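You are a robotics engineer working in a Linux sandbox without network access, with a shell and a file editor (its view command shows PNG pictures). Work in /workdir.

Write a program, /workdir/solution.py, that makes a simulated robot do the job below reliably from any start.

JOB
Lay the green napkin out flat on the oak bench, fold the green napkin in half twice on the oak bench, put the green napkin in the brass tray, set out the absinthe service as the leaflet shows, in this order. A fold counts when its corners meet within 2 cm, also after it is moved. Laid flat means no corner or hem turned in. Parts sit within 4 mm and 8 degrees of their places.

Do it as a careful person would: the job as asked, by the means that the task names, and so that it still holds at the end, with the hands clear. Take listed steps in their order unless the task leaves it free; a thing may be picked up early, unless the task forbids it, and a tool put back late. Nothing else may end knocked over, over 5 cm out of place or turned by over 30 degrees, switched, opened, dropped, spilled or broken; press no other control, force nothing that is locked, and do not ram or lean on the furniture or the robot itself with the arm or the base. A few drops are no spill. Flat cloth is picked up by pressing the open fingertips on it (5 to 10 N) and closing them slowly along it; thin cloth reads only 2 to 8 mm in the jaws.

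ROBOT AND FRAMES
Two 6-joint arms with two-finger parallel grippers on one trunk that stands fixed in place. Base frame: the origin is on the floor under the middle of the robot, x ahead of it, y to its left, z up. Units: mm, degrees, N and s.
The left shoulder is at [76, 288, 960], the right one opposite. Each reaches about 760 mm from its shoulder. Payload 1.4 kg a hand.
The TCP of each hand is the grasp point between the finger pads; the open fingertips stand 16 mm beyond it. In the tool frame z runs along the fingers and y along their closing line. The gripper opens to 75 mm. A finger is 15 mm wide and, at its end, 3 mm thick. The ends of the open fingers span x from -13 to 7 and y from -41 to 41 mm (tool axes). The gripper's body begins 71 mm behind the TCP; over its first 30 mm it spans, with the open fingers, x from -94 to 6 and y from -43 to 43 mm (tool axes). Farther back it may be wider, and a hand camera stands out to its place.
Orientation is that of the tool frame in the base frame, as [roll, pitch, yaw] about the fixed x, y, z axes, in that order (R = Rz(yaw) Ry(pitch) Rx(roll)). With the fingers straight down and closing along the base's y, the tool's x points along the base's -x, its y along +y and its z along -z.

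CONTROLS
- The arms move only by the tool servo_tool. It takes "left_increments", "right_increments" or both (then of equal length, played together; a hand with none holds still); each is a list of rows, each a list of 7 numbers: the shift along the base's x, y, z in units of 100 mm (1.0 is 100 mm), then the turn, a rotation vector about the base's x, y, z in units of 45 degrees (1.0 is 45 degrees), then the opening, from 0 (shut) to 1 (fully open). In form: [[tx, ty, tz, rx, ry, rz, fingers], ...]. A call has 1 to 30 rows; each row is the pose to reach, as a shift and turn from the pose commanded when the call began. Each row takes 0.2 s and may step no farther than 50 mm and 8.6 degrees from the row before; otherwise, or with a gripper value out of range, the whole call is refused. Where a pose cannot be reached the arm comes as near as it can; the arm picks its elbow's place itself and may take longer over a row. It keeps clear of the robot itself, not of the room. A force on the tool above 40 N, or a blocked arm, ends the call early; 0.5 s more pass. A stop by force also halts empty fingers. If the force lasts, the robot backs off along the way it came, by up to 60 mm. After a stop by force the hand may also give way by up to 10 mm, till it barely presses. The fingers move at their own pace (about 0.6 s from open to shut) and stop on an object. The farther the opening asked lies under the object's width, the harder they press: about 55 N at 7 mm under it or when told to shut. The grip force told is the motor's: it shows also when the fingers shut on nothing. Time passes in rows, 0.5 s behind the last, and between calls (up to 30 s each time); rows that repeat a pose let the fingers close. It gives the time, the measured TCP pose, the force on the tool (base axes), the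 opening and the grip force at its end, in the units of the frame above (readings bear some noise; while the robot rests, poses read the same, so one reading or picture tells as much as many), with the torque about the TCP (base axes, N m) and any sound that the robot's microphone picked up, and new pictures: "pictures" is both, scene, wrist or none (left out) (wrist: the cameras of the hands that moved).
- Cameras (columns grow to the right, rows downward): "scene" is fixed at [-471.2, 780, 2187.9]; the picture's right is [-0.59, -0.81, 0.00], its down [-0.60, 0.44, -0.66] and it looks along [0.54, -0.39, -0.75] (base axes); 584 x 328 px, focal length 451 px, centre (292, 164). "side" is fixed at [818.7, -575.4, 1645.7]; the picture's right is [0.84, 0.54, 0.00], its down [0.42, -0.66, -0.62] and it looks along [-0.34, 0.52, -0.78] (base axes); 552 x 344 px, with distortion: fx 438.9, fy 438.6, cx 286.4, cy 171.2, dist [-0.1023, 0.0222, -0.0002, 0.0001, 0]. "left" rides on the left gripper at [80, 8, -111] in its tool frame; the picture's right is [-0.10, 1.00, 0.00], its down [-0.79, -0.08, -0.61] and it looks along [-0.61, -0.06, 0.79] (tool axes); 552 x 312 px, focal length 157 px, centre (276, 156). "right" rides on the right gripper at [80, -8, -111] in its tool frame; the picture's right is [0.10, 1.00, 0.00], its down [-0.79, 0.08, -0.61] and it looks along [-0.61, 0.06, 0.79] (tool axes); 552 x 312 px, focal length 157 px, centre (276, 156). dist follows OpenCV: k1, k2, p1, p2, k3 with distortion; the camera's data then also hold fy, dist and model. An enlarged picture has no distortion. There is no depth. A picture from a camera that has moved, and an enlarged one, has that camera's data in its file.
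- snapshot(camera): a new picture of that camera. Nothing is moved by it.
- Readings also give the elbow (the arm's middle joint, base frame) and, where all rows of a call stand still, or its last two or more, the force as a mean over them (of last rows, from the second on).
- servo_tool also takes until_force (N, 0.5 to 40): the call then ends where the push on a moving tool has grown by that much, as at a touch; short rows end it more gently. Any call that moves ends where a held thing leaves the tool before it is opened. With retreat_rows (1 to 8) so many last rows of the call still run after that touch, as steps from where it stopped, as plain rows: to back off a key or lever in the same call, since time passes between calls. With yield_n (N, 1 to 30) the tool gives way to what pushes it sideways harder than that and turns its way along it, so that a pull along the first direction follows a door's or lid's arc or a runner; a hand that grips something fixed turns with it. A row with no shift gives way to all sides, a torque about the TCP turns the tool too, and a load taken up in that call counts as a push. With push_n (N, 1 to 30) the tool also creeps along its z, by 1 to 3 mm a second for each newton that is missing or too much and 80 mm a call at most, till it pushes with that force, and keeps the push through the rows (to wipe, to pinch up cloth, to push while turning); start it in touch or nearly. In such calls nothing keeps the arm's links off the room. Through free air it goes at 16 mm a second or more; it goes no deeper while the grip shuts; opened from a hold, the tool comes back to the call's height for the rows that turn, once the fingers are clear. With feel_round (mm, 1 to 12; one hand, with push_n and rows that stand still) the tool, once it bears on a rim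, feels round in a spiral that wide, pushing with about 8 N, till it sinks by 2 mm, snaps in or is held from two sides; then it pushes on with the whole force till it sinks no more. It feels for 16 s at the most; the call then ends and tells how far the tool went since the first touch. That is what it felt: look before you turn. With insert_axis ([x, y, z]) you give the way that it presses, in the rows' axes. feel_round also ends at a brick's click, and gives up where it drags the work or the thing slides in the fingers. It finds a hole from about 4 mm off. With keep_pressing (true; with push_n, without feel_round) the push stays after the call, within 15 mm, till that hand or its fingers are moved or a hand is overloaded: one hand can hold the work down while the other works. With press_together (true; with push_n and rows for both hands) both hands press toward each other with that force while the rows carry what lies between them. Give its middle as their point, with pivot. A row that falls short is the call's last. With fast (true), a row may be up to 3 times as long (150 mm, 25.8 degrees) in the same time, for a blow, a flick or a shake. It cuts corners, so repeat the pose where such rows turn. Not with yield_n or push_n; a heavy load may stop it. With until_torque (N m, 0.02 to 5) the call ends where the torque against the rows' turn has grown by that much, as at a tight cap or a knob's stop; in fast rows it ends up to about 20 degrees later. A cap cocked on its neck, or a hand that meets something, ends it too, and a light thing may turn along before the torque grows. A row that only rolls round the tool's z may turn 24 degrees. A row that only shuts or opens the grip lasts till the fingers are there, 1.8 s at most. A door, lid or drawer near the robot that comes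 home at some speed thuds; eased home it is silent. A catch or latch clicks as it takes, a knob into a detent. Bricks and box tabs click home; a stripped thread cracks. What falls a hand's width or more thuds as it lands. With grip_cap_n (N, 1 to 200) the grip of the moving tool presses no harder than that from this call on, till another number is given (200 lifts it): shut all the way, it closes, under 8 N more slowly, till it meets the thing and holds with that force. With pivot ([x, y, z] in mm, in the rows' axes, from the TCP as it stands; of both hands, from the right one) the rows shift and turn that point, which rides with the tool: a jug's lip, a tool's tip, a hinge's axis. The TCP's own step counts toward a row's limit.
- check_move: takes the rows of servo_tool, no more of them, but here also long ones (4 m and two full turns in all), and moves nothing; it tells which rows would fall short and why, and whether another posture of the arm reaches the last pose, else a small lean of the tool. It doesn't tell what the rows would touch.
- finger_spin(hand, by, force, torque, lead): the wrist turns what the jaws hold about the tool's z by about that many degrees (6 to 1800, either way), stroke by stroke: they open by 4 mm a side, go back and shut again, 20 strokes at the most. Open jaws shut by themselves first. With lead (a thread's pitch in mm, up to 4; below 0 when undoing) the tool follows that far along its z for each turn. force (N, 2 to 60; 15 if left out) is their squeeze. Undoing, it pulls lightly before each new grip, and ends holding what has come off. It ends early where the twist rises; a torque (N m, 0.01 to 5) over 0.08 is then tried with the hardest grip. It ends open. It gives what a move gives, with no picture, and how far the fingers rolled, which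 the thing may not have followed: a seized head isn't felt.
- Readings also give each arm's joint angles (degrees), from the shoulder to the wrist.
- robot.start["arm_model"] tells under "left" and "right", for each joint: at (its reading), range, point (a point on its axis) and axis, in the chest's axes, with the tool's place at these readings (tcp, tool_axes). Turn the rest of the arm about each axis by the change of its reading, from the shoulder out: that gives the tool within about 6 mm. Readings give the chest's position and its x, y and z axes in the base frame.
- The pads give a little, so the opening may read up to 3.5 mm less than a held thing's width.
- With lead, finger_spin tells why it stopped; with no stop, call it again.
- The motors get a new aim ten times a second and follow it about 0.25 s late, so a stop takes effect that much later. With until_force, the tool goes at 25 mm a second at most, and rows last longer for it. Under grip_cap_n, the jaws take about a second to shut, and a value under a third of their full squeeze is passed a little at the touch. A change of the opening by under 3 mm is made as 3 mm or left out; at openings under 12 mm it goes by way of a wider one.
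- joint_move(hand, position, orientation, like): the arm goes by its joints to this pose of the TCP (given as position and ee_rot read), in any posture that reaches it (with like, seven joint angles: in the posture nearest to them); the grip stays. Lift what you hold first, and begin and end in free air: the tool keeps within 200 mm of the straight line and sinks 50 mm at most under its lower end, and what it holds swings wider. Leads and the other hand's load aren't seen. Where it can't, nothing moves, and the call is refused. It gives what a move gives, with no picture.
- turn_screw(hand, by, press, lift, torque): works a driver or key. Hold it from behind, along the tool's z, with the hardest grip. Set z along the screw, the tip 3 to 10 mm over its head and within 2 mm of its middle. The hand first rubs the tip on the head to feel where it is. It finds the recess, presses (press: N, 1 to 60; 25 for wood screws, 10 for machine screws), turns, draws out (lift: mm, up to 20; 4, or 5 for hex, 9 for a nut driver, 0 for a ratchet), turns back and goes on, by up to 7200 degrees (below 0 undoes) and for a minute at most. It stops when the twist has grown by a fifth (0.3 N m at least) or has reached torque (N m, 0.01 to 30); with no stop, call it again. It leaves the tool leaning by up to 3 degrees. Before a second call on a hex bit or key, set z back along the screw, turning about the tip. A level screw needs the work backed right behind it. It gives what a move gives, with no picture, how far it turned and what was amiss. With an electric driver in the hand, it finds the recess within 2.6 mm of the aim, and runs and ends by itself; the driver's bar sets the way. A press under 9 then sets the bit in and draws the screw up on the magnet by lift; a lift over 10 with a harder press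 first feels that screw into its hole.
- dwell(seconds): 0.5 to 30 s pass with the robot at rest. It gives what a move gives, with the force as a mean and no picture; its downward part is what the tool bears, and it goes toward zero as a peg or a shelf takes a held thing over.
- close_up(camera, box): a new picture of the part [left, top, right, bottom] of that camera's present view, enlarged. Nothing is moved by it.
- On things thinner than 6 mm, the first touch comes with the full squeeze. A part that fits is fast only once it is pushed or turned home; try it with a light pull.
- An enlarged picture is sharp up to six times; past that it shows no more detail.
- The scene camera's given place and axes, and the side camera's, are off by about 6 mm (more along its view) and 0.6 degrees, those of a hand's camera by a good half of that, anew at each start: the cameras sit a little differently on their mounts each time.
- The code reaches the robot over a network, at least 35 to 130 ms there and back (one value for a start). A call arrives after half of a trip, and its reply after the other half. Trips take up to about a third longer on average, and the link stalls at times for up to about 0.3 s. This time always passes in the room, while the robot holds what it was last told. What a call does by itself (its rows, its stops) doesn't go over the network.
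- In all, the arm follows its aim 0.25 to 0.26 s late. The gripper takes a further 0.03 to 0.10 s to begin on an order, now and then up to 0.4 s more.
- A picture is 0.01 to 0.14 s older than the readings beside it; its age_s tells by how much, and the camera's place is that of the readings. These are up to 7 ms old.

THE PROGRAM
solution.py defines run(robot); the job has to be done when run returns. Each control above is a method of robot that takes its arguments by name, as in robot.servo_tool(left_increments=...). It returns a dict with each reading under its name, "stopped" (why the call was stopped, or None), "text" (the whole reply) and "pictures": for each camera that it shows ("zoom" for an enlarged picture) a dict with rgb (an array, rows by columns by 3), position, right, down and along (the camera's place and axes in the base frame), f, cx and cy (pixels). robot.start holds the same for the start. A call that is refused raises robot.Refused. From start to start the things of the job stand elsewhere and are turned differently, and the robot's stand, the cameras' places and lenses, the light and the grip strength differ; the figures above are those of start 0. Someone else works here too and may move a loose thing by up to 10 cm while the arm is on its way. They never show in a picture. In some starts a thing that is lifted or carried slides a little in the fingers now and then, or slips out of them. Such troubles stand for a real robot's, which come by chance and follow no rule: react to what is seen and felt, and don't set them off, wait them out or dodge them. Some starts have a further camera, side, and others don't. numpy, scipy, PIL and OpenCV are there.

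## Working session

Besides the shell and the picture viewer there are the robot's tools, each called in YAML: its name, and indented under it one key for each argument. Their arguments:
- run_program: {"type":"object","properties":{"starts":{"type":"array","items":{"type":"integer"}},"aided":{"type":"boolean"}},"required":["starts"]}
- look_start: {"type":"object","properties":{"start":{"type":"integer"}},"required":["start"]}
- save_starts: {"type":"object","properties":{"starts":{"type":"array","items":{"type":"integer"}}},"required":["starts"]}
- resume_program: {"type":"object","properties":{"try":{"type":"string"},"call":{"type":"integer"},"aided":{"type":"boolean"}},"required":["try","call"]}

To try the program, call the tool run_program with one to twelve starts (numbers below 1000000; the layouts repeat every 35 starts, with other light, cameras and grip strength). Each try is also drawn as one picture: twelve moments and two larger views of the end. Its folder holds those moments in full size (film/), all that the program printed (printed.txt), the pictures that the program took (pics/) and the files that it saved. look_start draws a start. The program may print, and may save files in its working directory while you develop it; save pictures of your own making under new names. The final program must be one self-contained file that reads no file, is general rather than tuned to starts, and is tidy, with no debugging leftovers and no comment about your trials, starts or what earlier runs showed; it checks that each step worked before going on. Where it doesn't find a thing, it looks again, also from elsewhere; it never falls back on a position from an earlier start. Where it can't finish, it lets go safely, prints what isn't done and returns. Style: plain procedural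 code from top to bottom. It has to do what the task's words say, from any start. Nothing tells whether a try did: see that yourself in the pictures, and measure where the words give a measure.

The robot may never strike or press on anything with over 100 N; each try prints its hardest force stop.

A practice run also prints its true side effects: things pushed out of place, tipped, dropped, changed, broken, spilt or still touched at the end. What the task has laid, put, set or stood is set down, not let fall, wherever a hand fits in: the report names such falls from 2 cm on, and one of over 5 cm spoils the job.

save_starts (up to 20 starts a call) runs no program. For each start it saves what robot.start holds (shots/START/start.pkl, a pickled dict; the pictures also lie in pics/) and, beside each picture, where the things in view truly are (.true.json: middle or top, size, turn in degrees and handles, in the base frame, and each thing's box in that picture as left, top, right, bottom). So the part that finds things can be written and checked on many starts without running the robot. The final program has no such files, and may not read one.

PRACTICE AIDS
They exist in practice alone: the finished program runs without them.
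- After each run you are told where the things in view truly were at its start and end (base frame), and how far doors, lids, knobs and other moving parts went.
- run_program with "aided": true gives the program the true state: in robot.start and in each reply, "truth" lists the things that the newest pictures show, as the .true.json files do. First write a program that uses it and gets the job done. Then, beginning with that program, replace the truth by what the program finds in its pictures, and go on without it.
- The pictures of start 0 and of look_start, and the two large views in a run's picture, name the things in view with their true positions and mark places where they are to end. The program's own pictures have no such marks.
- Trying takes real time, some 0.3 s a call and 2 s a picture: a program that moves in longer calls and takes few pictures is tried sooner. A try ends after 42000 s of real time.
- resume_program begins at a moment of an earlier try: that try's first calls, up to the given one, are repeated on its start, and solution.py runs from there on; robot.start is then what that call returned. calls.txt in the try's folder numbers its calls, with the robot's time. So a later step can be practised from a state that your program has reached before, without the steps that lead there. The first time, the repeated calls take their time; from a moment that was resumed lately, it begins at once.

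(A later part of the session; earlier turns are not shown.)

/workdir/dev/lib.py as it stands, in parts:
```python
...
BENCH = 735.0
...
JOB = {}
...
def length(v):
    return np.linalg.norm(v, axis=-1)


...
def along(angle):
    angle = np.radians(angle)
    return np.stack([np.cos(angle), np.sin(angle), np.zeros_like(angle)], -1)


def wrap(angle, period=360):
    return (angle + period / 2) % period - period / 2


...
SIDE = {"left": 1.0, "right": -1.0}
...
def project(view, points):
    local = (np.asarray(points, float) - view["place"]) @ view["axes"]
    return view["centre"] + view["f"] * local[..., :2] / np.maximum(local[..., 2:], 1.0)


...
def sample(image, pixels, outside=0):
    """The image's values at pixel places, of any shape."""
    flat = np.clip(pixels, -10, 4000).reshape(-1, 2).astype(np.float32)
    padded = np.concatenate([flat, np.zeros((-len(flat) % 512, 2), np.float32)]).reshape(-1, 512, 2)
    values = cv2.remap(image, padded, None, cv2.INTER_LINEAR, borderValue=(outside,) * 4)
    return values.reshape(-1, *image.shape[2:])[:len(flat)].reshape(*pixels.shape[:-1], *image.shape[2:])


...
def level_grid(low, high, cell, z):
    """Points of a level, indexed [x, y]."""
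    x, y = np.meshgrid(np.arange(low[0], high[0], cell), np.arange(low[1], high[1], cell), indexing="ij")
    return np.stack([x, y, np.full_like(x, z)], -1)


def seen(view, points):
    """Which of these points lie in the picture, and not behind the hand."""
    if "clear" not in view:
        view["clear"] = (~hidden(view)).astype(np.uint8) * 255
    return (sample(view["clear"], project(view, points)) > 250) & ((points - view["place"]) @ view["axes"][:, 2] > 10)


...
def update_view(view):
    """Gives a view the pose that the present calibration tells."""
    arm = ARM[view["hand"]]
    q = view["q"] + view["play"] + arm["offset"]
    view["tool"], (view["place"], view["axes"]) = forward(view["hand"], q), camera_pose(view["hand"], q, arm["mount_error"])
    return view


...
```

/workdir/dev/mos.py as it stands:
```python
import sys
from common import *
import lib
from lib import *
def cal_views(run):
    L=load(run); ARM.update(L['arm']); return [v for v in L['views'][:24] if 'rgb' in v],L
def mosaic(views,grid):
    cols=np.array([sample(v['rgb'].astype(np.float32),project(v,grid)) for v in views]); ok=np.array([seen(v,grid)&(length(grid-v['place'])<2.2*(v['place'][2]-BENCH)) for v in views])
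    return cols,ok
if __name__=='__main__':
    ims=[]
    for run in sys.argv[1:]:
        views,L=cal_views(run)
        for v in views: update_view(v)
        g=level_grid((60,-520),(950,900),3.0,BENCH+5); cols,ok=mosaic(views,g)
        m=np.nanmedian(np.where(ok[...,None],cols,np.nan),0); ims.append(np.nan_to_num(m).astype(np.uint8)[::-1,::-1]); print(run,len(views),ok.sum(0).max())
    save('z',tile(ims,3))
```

run_program:
  starts: [105,108,109,114,119,120,126,128,132,134,137,139]
  aided: true

```text
start 105: the program ran to its end; ended at 140 s after 106 calls; force stops 0; side effects: none; picture: runs/074_start105/film.png
truly, at the start (base frame, mm): green napkin middle [499.0, 104.0, 758.0], its own corners [[436.0, 115.0, 736.0], [488.0, -4.0, 736.0], [492.0, 109.0, 806.0], [510.0, 226.0, 736.0]], 18% lying open; oak bench top [587.0, 220.0, 735.0], turned -90.0 degrees; linen tray top [439.0, 413.0, 739.0], turned -93.0 degrees; walnut serving plank middle [515.0, -259.0, 766.0], turned -91.0 degrees; reservoir glass middle [247.0, -173.0, 789.0], turned 176.0 degrees; small carafe middle [411.0, -188.0, 800.0], turned -63.0 degrees; absinthe miniature middle [394.0, -285.0, 784.0], turned -148.0 degrees; dripper bowl middle [282.0, -248.0, 756.0], turned -173.0 degrees; absinthe sugar cube middle [304.0, -149.0, 752.0], turned -151.0 degrees; carafe stopper middle [294.0, -391.0, 759.0], turned 71.0 degrees; stirrer middle [369.0, -371.0, 803.0], turned -91.0 degrees; absinthe board middle [401.0, -258.0, 753.0], turned -91.0 degrees; brass tray middle [439.0, 413.0, 746.0], turned -93.0 degrees
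truly, at the end (base frame, mm): green napkin middle [499.0, 104.0, 758.0], its own corners [[436.0, 115.0, 736.0], [488.0, -4.0, 736.0], [492.0, 109.0, 806.0], [510.0, 226.0, 736.0]], 18% lying open; oak bench top [587.0, 220.0, 735.0], turned -90.0 degrees; linen tray top [439.0, 413.0, 739.0], turned -93.0 degrees; walnut serving plank middle [515.0, -259.0, 766.0], turned -91.0 degrees; reservoir glass middle [247.0, -173.0, 789.0], turned 176.0 degrees; small carafe middle [411.0, -188.0, 800.0], turned -63.0 degrees; absinthe miniature middle [394.0, -285.0, 784.0], turned -148.0 degrees; dripper bowl middle [282.0, -248.0, 756.0], turned -173.0 degrees; absinthe sugar cube middle [304.0, -149.0, 752.0], turned -151.0 degrees; carafe stopper middle [294.0, -391.0, 759.0], turned 71.0 degrees; stirrer middle [369.0, -371.0, 803.0], turned -91.0 degrees; absinthe board middle [401.0, -258.0, 753.0], turned -91.0 degrees; brass tray middle [439.0, 413.0, 746.0], turned -93.0 degrees
fit 0.9130871136089924
== mark cal call 36 t=52.1 real 197
['absinthe board', 'absinthe leaflet', 'absinthe miniature', 'absinthe sugar cube', 'brass tray', 'carafe stopper', 'dripper bowl', 'green napkin', 'linen tray', 'oak bench', 'reservoir glass', 'small carafe', 'small wooden bin', 'stirrer', 'walnut serving plank']
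None
-80 4
-20 2
50 4
110 329
0 2
0 1
== mark end call 106 t=139.7 real 298

start 108: the program ran to its end; ended at 135 s after 106 calls; force stops 0; side effects: none; picture: runs/074_start108/film.png
truly, at the start (base frame, mm): green napkin middle [499.0, 104.0, 758.0], its own corners [[436.0, 115.0, 736.0], [488.0, -4.0, 736.0], [492.0, 109.0, 806.0], [510.0, 226.0, 736.0]], 18% lying open; oak bench top [587.0, 220.0, 735.0], turned -90.0 degrees; linen tray top [433.0, 417.0, 739.0], turned -75.0 degrees; walnut serving plank middle [528.0, -303.0, 766.0], turned 89.0 degrees; reservoir glass middle [400.0, -168.0, 789.0], turned -91.0 degrees; small carafe middle [425.0, -353.0, 800.0], turned 78.0 degrees; absinthe miniature middle [224.0, -387.0, 784.0], turned 169.0 degrees; dripper bowl middle [310.0, -177.0, 756.0], turned -91.0 degrees; absinthe sugar cube middle [294.0, -106.0, 743.0], turned 13.0 degrees; carafe stopper middle [251.0, -187.0, 759.0], turned 174.0 degrees; stirrer middle [353.0, -374.0, 803.0], turned -91.0 degrees; absinthe board middle [384.0, -263.0, 753.0], turned -91.0 degrees; brass tray middle [433.0, 417.0, 746.0], turned -75.0 degrees
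truly, at the end (base frame, mm): green napkin middle [499.0, 104.0, 758.0], its own corners [[436.0, 115.0, 736.0], [488.0, -4.0, 736.0], [492.0, 109.0, 806.0], [510.0, 226.0, 736.0]], 18% lying open; oak bench top [587.0, 220.0, 735.0], turned -90.0 degrees; linen tray top [433.0, 417.0, 739.0], turned -75.0 degrees; walnut serving plank middle [528.0, -303.0, 766.0], turned 89.0 degrees; reservoir glass middle [400.0, -168.0, 789.0], turned -91.0 degrees; small carafe middle [425.0, -353.0, 800.0], turned 78.0 degrees; absinthe miniature middle [224.0, -387.0, 784.0], turned 169.0 degrees; dripper bowl middle [310.0, -177.0, 756.0], turned -91.0 degrees; absinthe sugar cube middle [294.0, -106.0, 743.0], turned 13.0 degrees; carafe stopper middle [251.0, -187.0, 759.0], turned 174.0 degrees; stirrer middle [353.0, -374.0, 803.0], turned -91.0 degrees; absinthe board middle [384.0, -263.0, 753.0], turned -91.0 degrees; brass tray middle [433.0, 417.0, 746.0], turned -75.0 degrees
fit 0.9202630497328401
== mark cal call 36 t=50.6 real 204
['absinthe board', 'absinthe leaflet', 'absinthe miniature', 'absinthe sugar cube', 'brass tray', 'carafe stopper', 'dripper bowl', 'green napkin', 'linen tray', 'oak bench', 'reservoir glass', 'small carafe', 'small wooden bin', 'stirrer', 'walnut serving plank']
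None
-80 4
-20 2
50 4
110 209
0 1
0 1
== mark end call 106 t=134.7 real 303

start 109: the program ran to its end; ended at 139 s after 106 calls; force stops 0; side effects: none; picture: runs/074_start109/film.png
truly, at the start (base frame, mm): green napkin middle [499.0, 54.0, 758.0], its own corners [[436.0, 65.0, 736.0], [488.0, -54.0, 736.0], [492.0, 59.0, 806.0], [510.0, 176.0, 736.0]], 18% lying open; oak bench top [587.0, 170.0, 735.0], turned -90.0 degrees; linen tray top [387.0, 324.0, 739.0], turned -74.0 degrees; walnut serving plank middle [527.0, -312.0, 766.0], turned -90.0 degrees; reservoir glass middle [422.0, -111.0, 761.0], turned -13.0 degrees; small carafe middle [427.0, -301.0, 800.0], turned -90.0 degrees; absinthe miniature middle [431.0, -404.0, 784.0], turned 134.0 degrees; dripper bowl middle [303.0, -232.0, 756.0], turned 150.0 degrees; absinthe sugar cube middle [374.0, -320.0, 752.0], turned -172.0 degrees; carafe stopper middle [266.0, -353.0, 759.0], turned -127.0 degrees; stirrer middle [382.0, -423.0, 803.0], turned -90.0 degrees; absinthe board middle [412.0, -311.0, 753.0], turned -90.0 degrees; brass tray middle [387.0, 324.0, 746.0], turned -74.0 degrees
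truly, at the end (base frame, mm): green napkin middle [499.0, 54.0, 758.0], its own corners [[436.0, 65.0, 736.0], [488.0, -54.0, 736.0], [492.0, 59.0, 806.0], [510.0, 176.0, 736.0]], 18% lying open; oak bench top [587.0, 170.0, 735.0], turned -90.0 degrees; linen tray top [387.0, 324.0, 739.0], turned -74.0 degrees; walnut serving plank middle [527.0, -312.0, 766.0], turned -90.0 degrees; reservoir glass middle [422.0, -111.0, 761.0], turned -13.0 degrees; small carafe middle [427.0, -301.0, 800.0], turned -90.0 degrees; absinthe miniature middle [431.0, -404.0, 784.0], turned 134.0 degrees; dripper bowl middle [303.0, -232.0, 756.0], turned 150.0 degrees; absinthe sugar cube middle [374.0, -320.0, 752.0], turned -172.0 degrees; carafe stopper middle [266.0, -353.0, 759.0], turned -127.0 degrees; stirrer middle [382.0, -423.0, 803.0], turned -90.0 degrees; brass tray middle [387.0, 324.0, 746.0], turned -74.0 degrees; absinthe board middle [412.0, -311.0, 753.0], turned -90.0 degrees
fit 0.9068004916018025
== mark cal call 36 t=51.0 real 198
['absinthe board', 'absinthe leaflet', 'absinthe miniature', 'absinthe sugar cube', 'brass tray', 'carafe stopper', 'dripper bowl', 'green napkin', 'linen tray', 'oak bench', 'reservoir glass', 'small carafe', 'small wooden bin', 'stirrer', 'walnut serving plank']
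None
-80 4
-20 3
50 4
110 295
0 6
0 1
== mark end call 106 t=138.7 real 300

start 114: the program ran to its end; ended at 144 s after 107 calls; force stops 0; side effects: none; picture: runs/074_start114/film.png
truly, at the start (base frame, mm): green napkin middle [499.0, 154.0, 758.0], its own corners [[436.0, 165.0, 736.0], [488.0, 46.0, 736.0], [492.0, 159.0, 806.0], [510.0, 276.0, 736.0]], 18% lying open; oak bench top [587.0, 270.0, 735.0], turned -90.0 degrees; linen tray top [419.0, 517.0, 739.0], turned -100.0 degrees; walnut serving plank middle [503.0, -206.0, 766.0], turned -88.0 degrees; reservoir glass middle [273.0, -221.0, 789.0], turned -71.0 degrees; small carafe middle [397.0, -163.0, 800.0], turned 52.0 degrees; absinthe miniature middle [409.0, -300.0, 784.0], turned -5.0 degrees; dripper bowl middle [314.0, -70.0, 754.0], turned -103.0 degrees; absinthe sugar cube middle [224.0, -132.0, 752.0], turned -5.0 degrees; carafe stopper middle [268.0, -304.0, 759.0], turned 106.0 degrees; stirrer middle [363.0, -326.0, 803.0], turned -88.0 degrees; absinthe board middle [388.0, -211.0, 753.0], turned -88.0 degrees; brass tray middle [419.0, 517.0, 746.0], turned -100.0 degrees
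truly, at the end (base frame, mm): green napkin middle [499.0, 154.0, 758.0], its own corners [[436.0, 165.0, 736.0], [488.0, 46.0, 736.0], [492.0, 159.0, 806.0], [510.0, 276.0, 736.0]], 18% lying open; oak bench top [587.0, 270.0, 735.0], turned -90.0 degrees; linen tray top [419.0, 517.0, 739.0], turned -100.0 degrees; walnut serving plank middle [503.0, -206.0, 766.0], turned -88.0 degrees; reservoir glass middle [273.0, -221.0, 789.0], turned -71.0 degrees; small carafe middle [397.0, -163.0, 800.0], turned 52.0 degrees; absinthe miniature middle [409.0, -300.0, 784.0], turned -5.0 degrees; dripper bowl middle [314.0, -70.0, 754.0], turned -103.0 degrees; absinthe sugar cube middle [224.0, -132.0, 752.0], turned -5.0 degrees; carafe stopper middle [268.0, -304.0, 759.0], turned 106.0 degrees; stirrer middle [363.0, -326.0, 803.0], turned -88.0 degrees; absinthe board middle [388.0, -211.0, 753.0], turned -88.0 degrees; brass tray middle [419.0, 517.0, 746.0], turned -100.0 degrees
fit 0.9327396741189845
== mark cal call 36 t=53.6 real 199
['absinthe board', 'absinthe leaflet', 'absinthe miniature', 'absinthe sugar cube', 'brass tray', 'carafe stopper', 'dripper bowl', 'green napkin', 'linen tray', 'oak bench', 'reservoir glass', 'small carafe', 'small wooden bin', 'stirrer', 'walnut serving plank']
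None
-80 5
-20 3
50 4
110 321
0 2
0 1
== mark end call 107 t=144.0 real 305

start 119: the program ran to its end; ended at 136 s after 106 calls; force stops 0; side effects: none; picture: runs/074_start119/film.png
truly, at the start (base frame, mm): green napkin middle [499.0, 104.0, 758.0], its own corners [[436.0, 115.0, 736.0], [488.0, -4.0, 736.0], [492.0, 109.0, 806.0], [510.0, 226.0, 736.0]], 18% lying open; oak bench top [587.0, 220.0, 735.0], turned -90.0 degrees; linen tray top [413.0, 422.0, 739.0], turned -105.0 degrees; walnut serving plank middle [522.0, -163.0, 766.0], turned 82.0 degrees; reservoir glass middle [416.0, -179.0, 789.0], turned 115.0 degrees; small carafe middle [382.0, -295.0, 800.0], turned -105.0 degrees; absinthe miniature middle [436.0, -368.0, 784.0], turned 4.0 degrees; dripper bowl middle [260.0, -162.0, 756.0], turned 50.0 degrees; absinthe sugar cube middle [253.0, -237.0, 752.0], turned 14.0 degrees; carafe stopper middle [536.0, -331.0, 759.0], turned -159.0 degrees; stirrer middle [366.0, -379.0, 804.0], turned -91.0 degrees; absinthe board middle [396.0, -265.0, 753.0], turned -90.0 degrees; brass tray middle [413.0, 422.0, 746.0], turned -105.0 degrees
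truly, at the end (base frame, mm): green napkin middle [499.0, 104.0, 758.0], its own corners [[436.0, 115.0, 736.0], [488.0, -4.0, 736.0], [492.0, 109.0, 806.0], [510.0, 226.0, 736.0]], 18% lying open; oak bench top [587.0, 220.0, 735.0], turned -90.0 degrees; linen tray top [413.0, 422.0, 739.0], turned -105.0 degrees; walnut serving plank middle [522.0, -163.0, 766.0], turned 82.0 degrees; reservoir glass middle [416.0, -179.0, 789.0], turned 115.0 degrees; small carafe middle [382.0, -295.0, 800.0], turned -105.0 degrees; absinthe miniature middle [436.0, -368.0, 784.0], turned 4.0 degrees; dripper bowl middle [260.0, -162.0, 756.0], turned 50.0 degrees; absinthe sugar cube middle [253.0, -237.0, 752.0], turned 14.0 degrees; carafe stopper middle [536.0, -331.0, 759.0], turned -159.0 degrees; stirrer middle [366.0, -379.0, 804.0], turned -91.0 degrees; absinthe board middle [396.0, -265.0, 753.0], turned -90.0 degrees; brass tray middle [413.0, 422.0, 746.0], turned -105.0 degrees
fit 0.9148527528809219
== mark cal call 36 t=51.0 real 197
['absinthe board', 'absinthe leaflet', 'absinthe miniature', 'absinthe sugar cube', 'brass tray', 'carafe stopper', 'dripper bowl', 'green napkin', 'linen tray', 'oak bench', 'reservoir glass', 'small carafe', 'small wooden bin', 'stirrer', 'walnut serving plank']
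None
-80 4
-20 3
50 4
110 313
0 2
0 1
== mark end call 106 t=136.0 real 298

start 120: the program ran to its end; ended at 141 s after 106 calls; force stops 0; side effects: none; picture: runs/074_start120/film.png
truly, at the start (base frame, mm): green napkin middle [449.0, 4.0, 758.0], its own corners [[386.0, 15.0, 736.0], [438.0, -104.0, 736.0], [442.0, 9.0, 806.0], [460.0, 126.0, 736.0]], 18% lying open; oak bench top [537.0, 120.0, 735.0], turned -90.0 degrees; linen tray top [352.0, 366.0, 739.0], turned -99.0 degrees; walnut serving plank middle [484.0, -396.0, 766.0], turned 90.0 degrees; reservoir glass middle [411.0, -159.0, 761.0], turned -166.0 degrees; small carafe middle [348.0, -381.0, 800.0], turned 120.0 degrees; absinthe miniature middle [199.0, -177.0, 750.0], turned -179.0 degrees; dripper bowl middle [270.0, -280.0, 756.0], turned -90.0 degrees; absinthe sugar cube middle [204.0, -309.0, 752.0], turned -35.0 degrees; carafe stopper middle [210.0, -396.0, 759.0], turned 121.0 degrees; stirrer middle [315.0, -479.0, 804.0], turned -90.0 degrees; absinthe board middle [345.0, -365.0, 753.0], turned -90.0 degrees; brass tray middle [352.0, 366.0, 746.0], turned -99.0 degrees
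truly, at the end (base frame, mm): green napkin middle [449.0, 4.0, 758.0], its own corners [[386.0, 15.0, 736.0], [438.0, -104.0, 736.0], [442.0, 9.0, 806.0], [460.0, 126.0, 736.0]], 18% lying open; oak bench top [537.0, 120.0, 735.0], turned -90.0 degrees; linen tray top [352.0, 366.0, 739.0], turned -99.0 degrees; walnut serving plank middle [484.0, -396.0, 766.0], turned 90.0 degrees; reservoir glass middle [411.0, -159.0, 761.0], turned -166.0 degrees; small carafe middle [348.0, -381.0, 800.0], turned 120.0 degrees; absinthe miniature middle [199.0, -177.0, 750.0], turned -179.0 degrees; dripper bowl middle [270.0, -280.0, 756.0], turned -90.0 degrees; absinthe sugar cube middle [204.0, -309.0, 752.0], turned -35.0 degrees; carafe stopper middle [210.0, -396.0, 759.0], turned 121.0 degrees; stirrer middle [315.0, -479.0, 804.0], turned -90.0 degrees; absinthe board middle [345.0, -365.0, 753.0], turned -90.0 degrees; brass tray middle [352.0, 366.0, 746.0], turned -99.0 degrees; small wooden bin middle [668.0, -365.0, 772.0], turned -58.0 degrees; teal t-shirt middle [533.0, 644.0, 783.0], its own corners (two of the hem, then the upper outer ends) [[541.0, 550.0, 743.0], [513.0, 654.0, 741.0], [662.0, 564.0, 751.0], [473.0, 575.0, 740.0]], the middle of its top edge [565.0, 755.0, 743.0], 12% lying open
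fit 0.8751008878127522
== mark cal call 36 t=52.2 real 195
['absinthe board', 'absinthe leaflet', 'absinthe miniature', 'absinthe sugar cube', 'brass tray', 'carafe stopper', 'dripper bowl', 'green napkin', 'linen tray', 'oak bench', 'reservoir glass', 'small carafe', 'small wooden bin', 'stirrer', 'teal t-shirt', 'walnut serving plank', 'wash basket']
{'name': 'wash basket', 'centre': [555.0, 652.0, 785.0], 'size': [300.0, 228.0, 100.0], 'yaw': 0.0, 'tilt': 0, 'foot_top_z': [735.0, 835.0]}
-80 43
-20 3
50 5
110 234
0 13
0 1
== mark end call 106 t=141.1 real 299

start 126: the program ran to its end; ended at 139 s after 106 calls; force stops 0; side effects: none; picture: runs/074_start126/film.png
truly, at the start (base frame, mm): green napkin middle [499.0, 104.0, 758.0], its own corners [[436.0, 115.0, 736.0], [488.0, -4.0, 736.0], [492.0, 109.0, 806.0], [510.0, 226.0, 736.0]], 18% lying open; oak bench top [587.0, 220.0, 735.0], turned -90.0 degrees; linen tray top [423.0, 373.0, 739.0], turned -86.0 degrees; walnut serving plank middle [521.0, -291.0, 766.0], turned 98.0 degrees; reservoir glass middle [412.0, -61.0, 761.0], turned -178.0 degrees; small carafe middle [258.0, -161.0, 800.0], turned -140.0 degrees; absinthe miniature middle [422.0, -396.0, 784.0], turned -112.0 degrees; dripper bowl middle [249.0, -392.0, 756.0], turned -78.0 degrees; absinthe sugar cube middle [414.0, -222.0, 752.0], turned 104.0 degrees; carafe stopper middle [393.0, -277.0, 759.0], turned 77.0 degrees; stirrer middle [365.0, -377.0, 803.0], turned -90.0 degrees; absinthe board middle [395.0, -265.0, 753.0], turned -90.0 degrees; brass tray middle [423.0, 373.0, 746.0], turned -86.0 degrees
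truly, at the end (base frame, mm): green napkin middle [499.0, 104.0, 758.0], its own corners [[436.0, 115.0, 736.0], [488.0, -4.0, 736.0], [492.0, 109.0, 806.0], [510.0, 226.0, 736.0]], 18% lying open; oak bench top [587.0, 220.0, 735.0], turned -90.0 degrees; linen tray top [423.0, 373.0, 739.0], turned -86.0 degrees; walnut serving plank middle [521.0, -291.0, 766.0], turned 98.0 degrees; reservoir glass middle [412.0, -61.0, 761.0], turned -178.0 degrees; small carafe middle [258.0, -161.0, 800.0], turned -140.0 degrees; absinthe miniature middle [422.0, -396.0, 784.0], turned -112.0 degrees; dripper bowl middle [249.0, -392.0, 756.0], turned -78.0 degrees; absinthe sugar cube middle [414.0, -222.0, 752.0], turned 104.0 degrees; carafe stopper middle [393.0, -277.0, 759.0], turned 77.0 degrees; stirrer middle [365.0, -377.0, 803.0], turned -90.0 degrees; absinthe board middle [395.0, -265.0, 753.0], turned -90.0 degrees; brass tray middle [423.0, 373.0, 746.0], turned -86.0 degrees; small wooden bin middle [707.0, -324.0, 772.0], turned -92.0 degrees
fit 0.9014565316340464
== mark cal call 36 t=51.6 real 195
['absinthe board', 'absinthe leaflet', 'absinthe miniature', 'absinthe sugar cube', 'brass tray', 'carafe stopper', 'dripper bowl', 'green napkin', 'linen tray', 'oak bench', 'reservoir glass', 'small carafe', 'small wooden bin', 'stirrer', 'walnut serving plank']
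None
-80 4
-20 2
50 4
110 275
0 2
0 1
== mark end call 106 t=139.0 real 297

start 128: the program ran to its end; ended at 141 s after 106 calls; force stops 0; side effects: none; picture: runs/074_start128/film.png
truly, at the start (base frame, mm): green napkin middle [502.0, 103.0, 759.0], its own corners [[435.0, 114.0, 736.0], [488.0, -4.0, 736.0], [495.0, 109.0, 804.0], [500.0, 216.0, 736.0]], 18% lying open; oak bench top [587.0, 220.0, 735.0], turned -90.0 degrees; linen tray top [417.0, 312.0, 739.0], turned -123.0 degrees; walnut serving plank middle [513.0, -252.0, 766.0], turned -88.0 degrees; reservoir glass middle [389.0, -139.0, 789.0], turned -90.0 degrees; small carafe middle [413.0, -245.0, 800.0], turned -88.0 degrees; absinthe miniature middle [236.0, -131.0, 784.0], turned -69.0 degrees; dripper bowl middle [283.0, -201.0, 756.0], turned 81.0 degrees; absinthe sugar cube middle [268.0, -279.0, 752.0], turned 169.0 degrees; carafe stopper middle [242.0, -354.0, 759.0], turned 149.0 degrees; stirrer middle [372.0, -370.0, 804.0], turned -88.0 degrees; absinthe board middle [398.0, -255.0, 753.0], turned -88.0 degrees; brass tray middle [417.0, 312.0, 746.0], turned -123.0 degrees
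truly, at the end (base frame, mm): green napkin middle [502.0, 103.0, 759.0], its own corners [[435.0, 114.0, 736.0], [488.0, -4.0, 736.0], [495.0, 109.0, 804.0], [500.0, 216.0, 736.0]], 18% lying open; oak bench top [587.0, 220.0, 735.0], turned -90.0 degrees; linen tray top [417.0, 312.0, 739.0], turned -123.0 degrees; walnut serving plank middle [513.0, -252.0, 766.0], turned -88.0 degrees; reservoir glass middle [389.0, -139.0, 789.0], turned -90.0 degrees; small carafe middle [413.0, -245.0, 800.0], turned -88.0 degrees; absinthe miniature middle [236.0, -131.0, 784.0], turned -69.0 degrees; dripper bowl middle [283.0, -201.0, 756.0], turned 81.0 degrees; absinthe sugar cube middle [268.0, -279.0, 752.0], turned 169.0 degrees; carafe stopper middle [242.0, -354.0, 759.0], turned 149.0 degrees; stirrer middle [372.0, -370.0, 804.0], turned -88.0 degrees; brass tray middle [417.0, 312.0, 746.0], turned -123.0 degrees; absinthe board middle [398.0, -255.0, 753.0], turned -88.0 degrees
fit 0.9326592082616179
== mark cal call 36 t=52.2 real 208
['absinthe board', 'absinthe leaflet', 'absinthe miniature', 'absinthe sugar cube', 'brass tray', 'carafe stopper', 'dripper bowl', 'green napkin', 'linen tray', 'oak bench', 'reservoir glass', 'small carafe', 'small wooden bin', 'stirrer', 'walnut serving plank']
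None
-80 4
-20 2
50 4
110 300
0 2
0 1
== mark end call 106 t=141.1 real 313

start 132: the program ran to its end; ended at 139 s after 106 calls; force stops 0; side effects: none; picture: runs/074_start132/film.png
truly, at the start (base frame, mm): green napkin middle [499.0, 104.0, 758.0], its own corners [[436.0, 115.0, 736.0], [488.0, -4.0, 736.0], [492.0, 109.0, 806.0], [510.0, 226.0, 736.0]], 18% lying open; oak bench top [587.0, 220.0, 735.0], turned -90.0 degrees; linen tray top [421.0, 426.0, 739.0], turned -103.0 degrees; walnut serving plank middle [515.0, -254.0, 766.0], turned -89.0 degrees; reservoir glass middle [260.0, -373.0, 789.0], turned -162.0 degrees; small carafe middle [414.0, -246.0, 800.0], turned -89.0 degrees; absinthe miniature middle [252.0, -254.0, 784.0], turned -124.0 degrees; dripper bowl middle [408.0, -168.0, 756.0], turned -14.0 degrees; absinthe sugar cube middle [353.0, -321.0, 752.0], turned -43.0 degrees; carafe stopper middle [285.0, -72.0, 750.0], turned 121.0 degrees; stirrer middle [372.0, -370.0, 803.0], turned -89.0 degrees; absinthe board middle [400.0, -256.0, 753.0], turned -89.0 degrees
truly, at the end (base frame, mm): green napkin middle [499.0, 104.0, 758.0], its own corners [[436.0, 115.0, 736.0], [488.0, -4.0, 736.0], [492.0, 109.0, 806.0], [510.0, 226.0, 736.0]], 18% lying open; oak bench top [587.0, 220.0, 735.0], turned -90.0 degrees; linen tray top [421.0, 426.0, 739.0], turned -103.0 degrees; walnut serving plank middle [515.0, -254.0, 766.0], turned -89.0 degrees; reservoir glass middle [260.0, -373.0, 789.0], turned -162.0 degrees; small carafe middle [414.0, -246.0, 800.0], turned -89.0 degrees; absinthe miniature middle [252.0, -254.0, 784.0], turned -124.0 degrees; dripper bowl middle [408.0, -168.0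, 756.0], turned -14.0 degrees; absinthe sugar cube middle [353.0, -321.0, 752.0], turned -43.0 degrees; carafe stopper middle [285.0, -72.0, 750.0], turned 121.0 degrees; stirrer middle [372.0, -370.0, 803.0], turned -89.0 degrees; absinthe board middle [400.0, -256.0, 753.0], turned -89.0 degrees; brass tray middle [421.0, 426.0, 746.0], turned -103.0 degrees
fit 0.9231724994822945
== mark cal call 36 t=52.0 real 192
['absinthe board', 'absinthe leaflet', 'absinthe miniature', 'absinthe sugar cube', 'brass tray', 'carafe stopper', 'dripper bowl', 'green napkin', 'linen tray', 'oak bench', 'reservoir glass', 'small carafe', 'small wooden bin', 'stirrer', 'walnut serving plank']
None
-80 4
-20 2
50 4
110 298
0 2
0 1
== mark end call 106 t=139.1 real 292

start 134: the program ran to its end; ended at 134 s after 106 calls; force stops 0; side effects: none; picture: runs/074_start134/film.png
truly, at the start (base frame, mm): green napkin middle [549.0, 54.0, 758.0], its own corners [[486.0, 65.0, 736.0], [538.0, -54.0, 736.0], [542.0, 59.0, 806.0], [560.0, 176.0, 736.0]], 18% lying open; oak bench top [637.0, 170.0, 735.0], turned -90.0 degrees; linen tray top [466.0, 349.0, 739.0], turned -93.0 degrees; walnut serving plank middle [560.0, -315.0, 766.0], turned -90.0 degrees; reservoir glass middle [460.0, -220.0, 789.0], turned -90.0 degrees; small carafe middle [460.0, -305.0, 800.0], turned -90.0 degrees; absinthe miniature middle [408.0, -368.0, 784.0], turned -29.0 degrees; dripper bowl middle [337.0, -212.0, 756.0], turned 90.0 degrees; absinthe sugar cube middle [388.0, -168.0, 747.0], turned -50.0 degrees; carafe stopper middle [283.0, -418.0, 759.0], turned 20.0 degrees; stirrer middle [415.0, -429.0, 804.0], turned -90.0 degrees; absinthe board middle [445.0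, -315.0, 753.0], turned -90.0 degrees; brass tray middle [466.0, 349.0, 746.0], turned -93.0 degrees
truly, at the end (base frame, mm): green napkin middle [549.0, 54.0, 758.0], its own corners [[486.0, 65.0, 736.0], [538.0, -54.0, 736.0], [542.0, 59.0, 806.0], [560.0, 176.0, 736.0]], 18% lying open; oak bench top [637.0, 170.0, 735.0], turned -90.0 degrees; linen tray top [466.0, 349.0, 739.0], turned -93.0 degrees; walnut serving plank middle [560.0, -315.0, 766.0], turned -90.0 degrees; reservoir glass middle [460.0, -220.0, 789.0], turned -90.0 degrees; small carafe middle [460.0, -305.0, 800.0], turned -90.0 degrees; absinthe miniature middle [408.0, -368.0, 784.0], turned -29.0 degrees; dripper bowl middle [337.0, -212.0, 756.0], turned 90.0 degrees; absinthe sugar cube middle [388.0, -168.0, 747.0], turned -50.0 degrees; carafe stopper middle [283.0, -418.0, 759.0], turned 20.0 degrees; stirrer middle [415.0, -429.0, 804.0], turned -90.0 degrees; absinthe board middle [445.0, -315.0, 753.0], turned -90.0 degrees; brass tray middle [466.0, 349.0, 746.0], turned -93.0 degrees
fit 0.8915978238968366
== mark cal call 36 t=50.1 real 202
['absinthe board', 'absinthe leaflet', 'absinthe miniature', 'absinthe sugar cube', 'brass tray', 'carafe stopper', 'dripper bowl', 'green napkin', 'linen tray', 'oak bench', 'reservoir glass', 'small carafe', 'small wooden bin', 'stirrer', 'walnut serving plank']
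None
-80 4
-20 2
50 4
110 245
0 2
0 1
== mark end call 106 t=134.1 real 302

start 137: the program ran to its end; ended at 128 s after 105 calls; force stops 0; side effects: none; picture: runs/074_start137/film.png
truly, at the start (base frame, mm): green napkin middle [499.0, 104.0, 758.0], its own corners [[436.0, 115.0, 736.0], [488.0, -4.0, 736.0], [492.0, 109.0, 806.0], [510.0, 226.0, 736.0]], 18% lying open; oak bench top [587.0, 220.0, 735.0], turned -90.0 degrees; linen tray top [431.0, 451.0, 739.0], turned -68.0 degrees; walnut serving plank middle [525.0, -159.0, 766.0], turned -89.0 degrees; reservoir glass middle [398.0, -158.0, 789.0], turned -91.0 degrees; small carafe middle [269.0, -159.0, 800.0], turned 122.0 degrees; absinthe miniature middle [507.0, -366.0, 784.0], turned 49.0 degrees; dripper bowl middle [249.0, -367.0, 756.0], turned -31.0 degrees; absinthe sugar cube middle [479.0, -319.0, 752.0], turned 37.0 degrees; carafe stopper middle [448.0, -256.0, 759.0], turned -132.0 degrees; stirrer middle [350.0, -364.0, 803.0], turned -91.0 degrees; absinthe board middle [382.0, -252.0, 753.0], turned -91.0 degrees
truly, at the end (base frame, mm): green napkin middle [499.0, 104.0, 758.0], its own corners [[436.0, 115.0, 736.0], [488.0, -4.0, 736.0], [492.0, 109.0, 806.0], [510.0, 226.0, 736.0]], 18% lying open; oak bench top [587.0, 220.0, 735.0], turned -90.0 degrees; linen tray top [431.0, 451.0, 739.0], turned -68.0 degrees; walnut serving plank middle [525.0, -159.0, 766.0], turned -89.0 degrees; reservoir glass middle [398.0, -158.0, 789.0], turned -91.0 degrees; small carafe middle [269.0, -159.0, 800.0], turned 122.0 degrees; absinthe miniature middle [507.0, -366.0, 784.0], turned 49.0 degrees; dripper bowl middle [249.0, -367.0, 756.0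], turned -31.0 degrees; absinthe sugar cube middle [479.0, -319.0, 752.0], turned 37.0 degrees; carafe stopper middle [448.0, -256.0, 759.0], turned -132.0 degrees; stirrer middle [350.0, -364.0, 803.0], turned -91.0 degrees; absinthe board middle [382.0, -252.0, 753.0], turned -91.0 degrees; brass tray middle [431.0, 451.0, 746.0], turned -68.0 degrees
fit 0.9212515749685006
== mark cal call 36 t=51.0 real 195
['absinthe board', 'absinthe leaflet', 'absinthe miniature', 'absinthe sugar cube', 'brass tray', 'carafe stopper', 'dripper bowl', 'green napkin', 'linen tray', 'oak bench', 'reservoir glass', 'small carafe', 'small wooden bin', 'stirrer', 'walnut serving plank']
None
-80 4
-20 3
50 3
110 239
0 1
0 1
== mark end call 105 t=127.7 real 288

start 139: the program ran to its end; ended at 143 s after 106 calls; force stops 0; side effects: none; picture: runs/074_start139/film.png
truly, at the start (base frame, mm): green napkin middle [499.0, 104.0, 758.0], its own corners [[436.0, 115.0, 736.0], [488.0, -4.0, 736.0], [492.0, 109.0, 806.0], [510.0, 226.0, 736.0]], 18% lying open; oak bench top [587.0, 220.0, 735.0], turned -90.0 degrees; linen tray top [424.0, 410.0, 739.0], turned -111.0 degrees; walnut serving plank middle [510.0, -265.0, 766.0], turned -90.0 degrees; reservoir glass middle [267.0, -340.0, 789.0], turned 115.0 degrees; small carafe middle [242.0, -246.0, 800.0], turned 172.0 degrees; absinthe miniature middle [312.0, -213.0, 784.0], turned 117.0 degrees; dripper bowl middle [393.0, -253.0, 756.0], turned 38.0 degrees; absinthe sugar cube middle [220.0, -176.0, 743.0], turned 175.0 degrees; carafe stopper middle [316.0, -118.0, 750.0], turned -113.0 degrees; stirrer middle [365.0, -379.0, 803.0], turned -90.0 degrees; absinthe board middle [395.0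, -265.0, 753.0], turned -90.0 degrees; brass tray middle [424.0, 410.0, 746.0], turned -111.0 degrees; small wooden bin middle [667.0, -294.0, 772.0], turned -94.0 degrees
truly, at the end (base frame, mm): green napkin middle [499.0, 104.0, 758.0], its own corners [[436.0, 115.0, 736.0], [488.0, -4.0, 736.0], [492.0, 109.0, 806.0], [510.0, 226.0, 736.0]], 18% lying open; oak bench top [587.0, 220.0, 735.0], turned -90.0 degrees; linen tray top [424.0, 410.0, 739.0], turned -111.0 degrees; walnut serving plank middle [510.0, -265.0, 766.0], turned -90.0 degrees; reservoir glass middle [267.0, -340.0, 789.0], turned 115.0 degrees; small carafe middle [242.0, -246.0, 800.0], turned 172.0 degrees; absinthe miniature middle [312.0, -213.0, 784.0], turned 117.0 degrees; dripper bowl middle [393.0, -253.0, 756.0], turned 38.0 degrees; absinthe sugar cube middle [220.0, -176.0, 743.0], turned 175.0 degrees; carafe stopper middle [316.0, -118.0, 750.0], turned -113.0 degrees; stirrer middle [365.0, -379.0, 803.0], turned -90.0 degrees; absinthe board middle [395.0, -265.0, 753.0], turned -90.0 degrees; brass tray middle [424.0, 410.0, 746.0], turned -111.0 degrees; small wooden bin middle [667.0, -294.0, 772.0], turned -94.0 degrees
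fit 0.9195586760280843
== mark cal call 36 t=52.5 real 207
['absinthe board', 'absinthe miniature', 'absinthe sugar cube', 'brass tray', 'carafe stopper', 'dripper bowl', 'green napkin', 'linen tray', 'oak bench', 'reservoir glass', 'small carafe', 'small wooden bin', 'stirrer', 'walnut serving plank']
None
-80 4
-20 3
50 4
110 255
0 2
0 1
== mark end call 106 t=142.5 real 311
```

```bash
cd /workdir/dev; rm -f ../view/z.png; python3 -W ignore mos.py 074_start105 074_start120 074_start128 074_start134 074_start126 074_start139 2>&1 | tail -3
```

```text
074_start134 24 23
074_start126 24 23
074_start139 24 24
```

View /workdir/view/z.png

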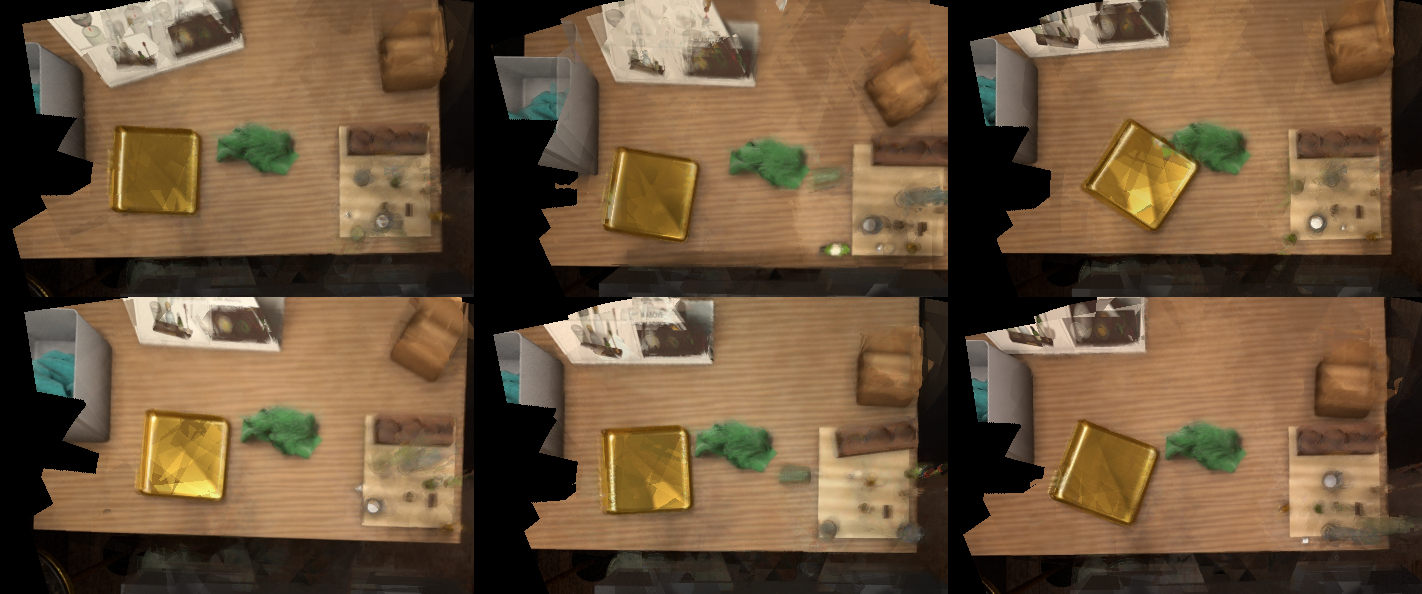

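```bash
cd /workdir/dev; cat > src/22_scene.py <<'EOF'
# ---------------------------------------------------------------- seeing the bench

TRAY, BOARD, PLANK = (250.0, 250.0), (270.0, 330.0), (230.0, 80.0)
TRAY_RIM, BOARD_TOP, PLANK_TOP = 757.0, 744.0, 771.0


def tones(rgb):
    """Lightness, greenness and blueness, each on a scale of logarithms."""
    red, green, blue = np.moveaxis(np.log(rgb + 6.0), -1, 0)
    return np.stack([green, green - red, blue - green], -1)


def level_tones(views, grid):
    """The middling tones that these views show on a level, counted from those of the bench; NaN where none sees it."""
    stack = np.array([np.where((seen(view, grid) & (length(grid - view["place"]) < 2.2 * (view["place"][2] - BENCH)))[..., None],
                               tones(sample(view["rgb"].astype(np.float32), project(view, grid))) - JOB["bench"][view["hand"]], np.nan) for view in views])
    count = np.isfinite(stack).sum(0)
    return np.take_along_axis(np.sort(stack, 0), np.maximum(count - 1, 0)[None] // 2, 0)[0]


def learn_bench(views):
    """Notes the tones in which each hand's camera shows the bench."""
    grid = level_grid((280, -150), (680, 350), 8, BENCH)
    JOB["bench"] = {hand: np.median(np.concatenate([tones(sample(view["rgb"], project(view, grid)))[seen(view, grid)]
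                                                    for view in views if view["hand"] == hand]), axis=0) for hand in SIDE}


def find_rectangle(evidence, grid, size, yaws, band=12.0):
    """The middle and heading of the rectangle with the most evidence inside its edges and the least outside them, and its score up to 1."""
    cell = grid[1, 0, 0] - grid[0, 0, 0]
    reach = cell * np.ceil((np.hypot(*size) / 2 + band) / cell)
    offsets = level_grid([-reach] * 2, [reach + cell / 2] * 2, cell, 0)
    best = -1, None, None
    for yaw in yaws:
        inside = (np.array(size) / 2 - abs(offsets @ along(np.array([yaw, yaw + 90])).T)).min(-1)
        pattern = (np.clip(inside / cell, -1, 1) * np.clip(1 - abs(inside) / band, 0, 1)).astype(np.float32)
        scores = cv2.filter2D(np.nan_to_num(evidence - 0.5).astype(np.float32), -1, pattern / abs(pattern).sum() * 2, borderType=cv2.BORDER_CONSTANT)
        if scores.max() > best[0]:
            best = scores.max(), grid[np.unravel_index(scores.argmax(), scores.shape)], yaw
    return best[1], best[2], best[0]


def pin_rectangle(views, evidence, size, z, low, high, yaws):
    """Finds a rectangle coarsely on this part of a level, then finely. `evidence` tells from tones how much they look like it."""
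    grid = level_grid(low, high, 4.0, z)
    middle, yaw, _ = find_rectangle(evidence(level_tones(views, grid)), grid, size, yaws, 24)
    grid = level_grid(middle - np.hypot(*size) / 2 - 25, middle + np.hypot(*size) / 2 + 25, 1.5, z)
    return find_rectangle(evidence(level_tones(views, grid)), grid, size, yaw + np.arange(-4, 4.1, 0.5), 9)


def ramp(value, low, high):
    return np.clip((value - low) / (high - low), 0, 1)


def find_tray(views):
    return pin_rectangle(views, lambda t: ramp(t[..., 2], -0.25, -0.55), TRAY, TRAY_RIM, (100, 0), (720, 850), range(0, 90, 4))


def find_board(views):
    return pin_rectangle(views, lambda t: ramp(t[..., 1] + 0.25 * t[..., 0], 0.05, 0.15), BOARD, BOARD_TOP, (100, -620), (720, 50), range(60, 121, 4))


def find_plank(views):
    return pin_rectangle(views, lambda t: ramp(t[..., 0], -0.3, -0.7) * (t[..., 0] > -1.6) * ramp(t[..., 1], 0.12, 0.05), PLANK, PLANK_TOP,
                         (150, -620), (720, 50), range(0, 180, 4))


def front_edge(views):
    """How far ahead the bench begins."""
    grid = level_grid((60, -100), (330, 300), 2.0, BENCH)
    dark = np.median(np.nan_to_num(level_tones(views, grid)[..., 0], nan=-1), axis=1) < -0.6
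    return grid[np.nonzero(dark)[0].max(initial=0), 0, 0] + 1


def pale_posts(views):
    """Posts on the grey and white things that stand on the left and far parts of the bench."""
    grid = level_grid((330, 0), (900, 860), 10.0, BENCH + 10)
    tone = level_tones(views, grid)
    pale = ndimage.binary_opening((tone[..., 2] > 0.17) & (tone[..., 1] < 0.5) & (tone[..., 0] > -1.3), np.ones((3, 3)))
    return [(*point[:2], 25, 850) for point in grid[::3, ::3][(ndimage.binary_dilation(pale) & ~ndimage.binary_erosion(pale, iterations=2))[::3, ::3]]]


EOF
cat src/*.py > lib.py; cat > ts.py <<'EOF'
from mos import *
import time
def truth_of(L):
    T={}
    for e in L['log']:
        for t in e[2].get('truth',[]): T.setdefault(t['name'],t)
    return T
if __name__=='__main__':
  ims=[]
  for d in sorted(glob.glob('/workdir/runs/074*')):
    views,L=cal_views(os.path.basename(d)); T=truth_of(L)
    for v in views: update_view(v)
    t0=time.time(); learn_bench(views); s=d[-3:]
    for f,name,per in((find_tray,'brass tray',90),(find_board,'absinthe board',180),(find_plank,'walnut serving plank',180)):
        m,y,sc=f(views); s+=f" | {(m-T[name]['centre'])[:2].round()} {wrap(y-T[name]['yaw'],per):.1f} {sc:.2f}"
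    P=np.array(pale_posts(views)); b=np.array(T['oak bench']['top'])-[587,220,0]
    bas=P[P[:,0]<620+b[0]]
    print(s,'front',front_edge(views)-187-b[0],'basket',(bas[:,:2].min(0)-b[:2]) if len(bas) else None,len(P),round(time.time()-t0,1), JOB['bench']['left'].round(2))
EOF
python3 -W ignore ts.py
```

```text
105 | [-9. 12.] 1.0 0.54 | [5. 5.] 1.5 0.31 | [-5. 11.] 1.5 0.43 front -6.0 basket [480. 660.] 63 2.5 [ 4.76 -0.24 -0.34]
108 | [ 2. -9.] -1.5 0.51 | [-9. -9.] -1.0 0.40 | [-22.  -3.] -0.5 0.50 front -2.0 basket [510. 630.] 59 2.4 [ 5.07 -0.21 -0.32]
109 | [0. 4.] -0.5 0.55 | [5. 0.] 0.0 0.33 | [-7. -4.] 0.5 0.42 front 2.0 basket [480. 650.] 74 2.4 [ 4.84 -0.26 -0.33]
114 | [-6. 10.] 1.5 0.55 | [10.  6.] 1.5 0.42 | [1. 7.] 1.5 0.33 front 0.0 basket [570. 670.] 70 2.4 [ 4.91 -0.23 -0.3 ]
119 | [-4.  7.] 1.5 0.53 | [5. 2.] 0.0 0.29 | [-9. 23.] 3.5 0.31 front -2.0 basket [480. 660.] 51 2.5 [ 5.12 -0.27 -0.31]
120 | [ 8. -2.] -0.5 0.47 | [ 6. -5.] -0.5 0.25 | [-4.  0.] -0.5 0.51 front 10.0 basket [470. 640.] 95 2.5 [ 4.78 -0.27 -0.36]
126 | [-1.  0.] -1.0 0.53 | [-2. -4.] 0.0 0.34 | [-15.   5.] -0.5 0.44 front -2.0 basket [480. 660.] 58 2.4 [ 4.9  -0.26 -0.34]
128 | [ 1. -8.] -0.5 0.55 | [-0. -5.] -0.5 0.31 | [-11.  -0.] -0.5 0.36 front -2.0 basket [480. 660.] 55 2.4 [ 4.8  -0.27 -0.37]
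132 | [-8.  9.] 0.0 0.52 | [0. 4.] 0.5 0.35 | [-10.  10.] 1.0 0.41 front -6.0 basket [480. 660.] 68 2.4 [ 4.84 -0.3  -0.36]
134 | [ 3. -7.] -1.5 0.47 | [-19. -12.] -1.5 0.27 | [-375.   78.] -0.5 0.32 front -10.0 basket [490. 620.] 52 2.5 [ 4.98 -0.23 -0.34]
137 | [-8. -2.] -1.0 0.59 | [-12.  -4.] -0.5 0.39 | [ 104. -117.] -2.5 0.27 front -12.0 basket [480. 660.] 52 2.5 [ 4.87 -0.26 -0.3 ]
139 | [-12.   4.] 1.0 0.55 | [3. 6.] 1.0 0.35 | [-309. -144.] 10.0 0.23 front -6.0 basket [450. 660.] 51 2.4 [ 4.81 -0.29 -0.33]
```

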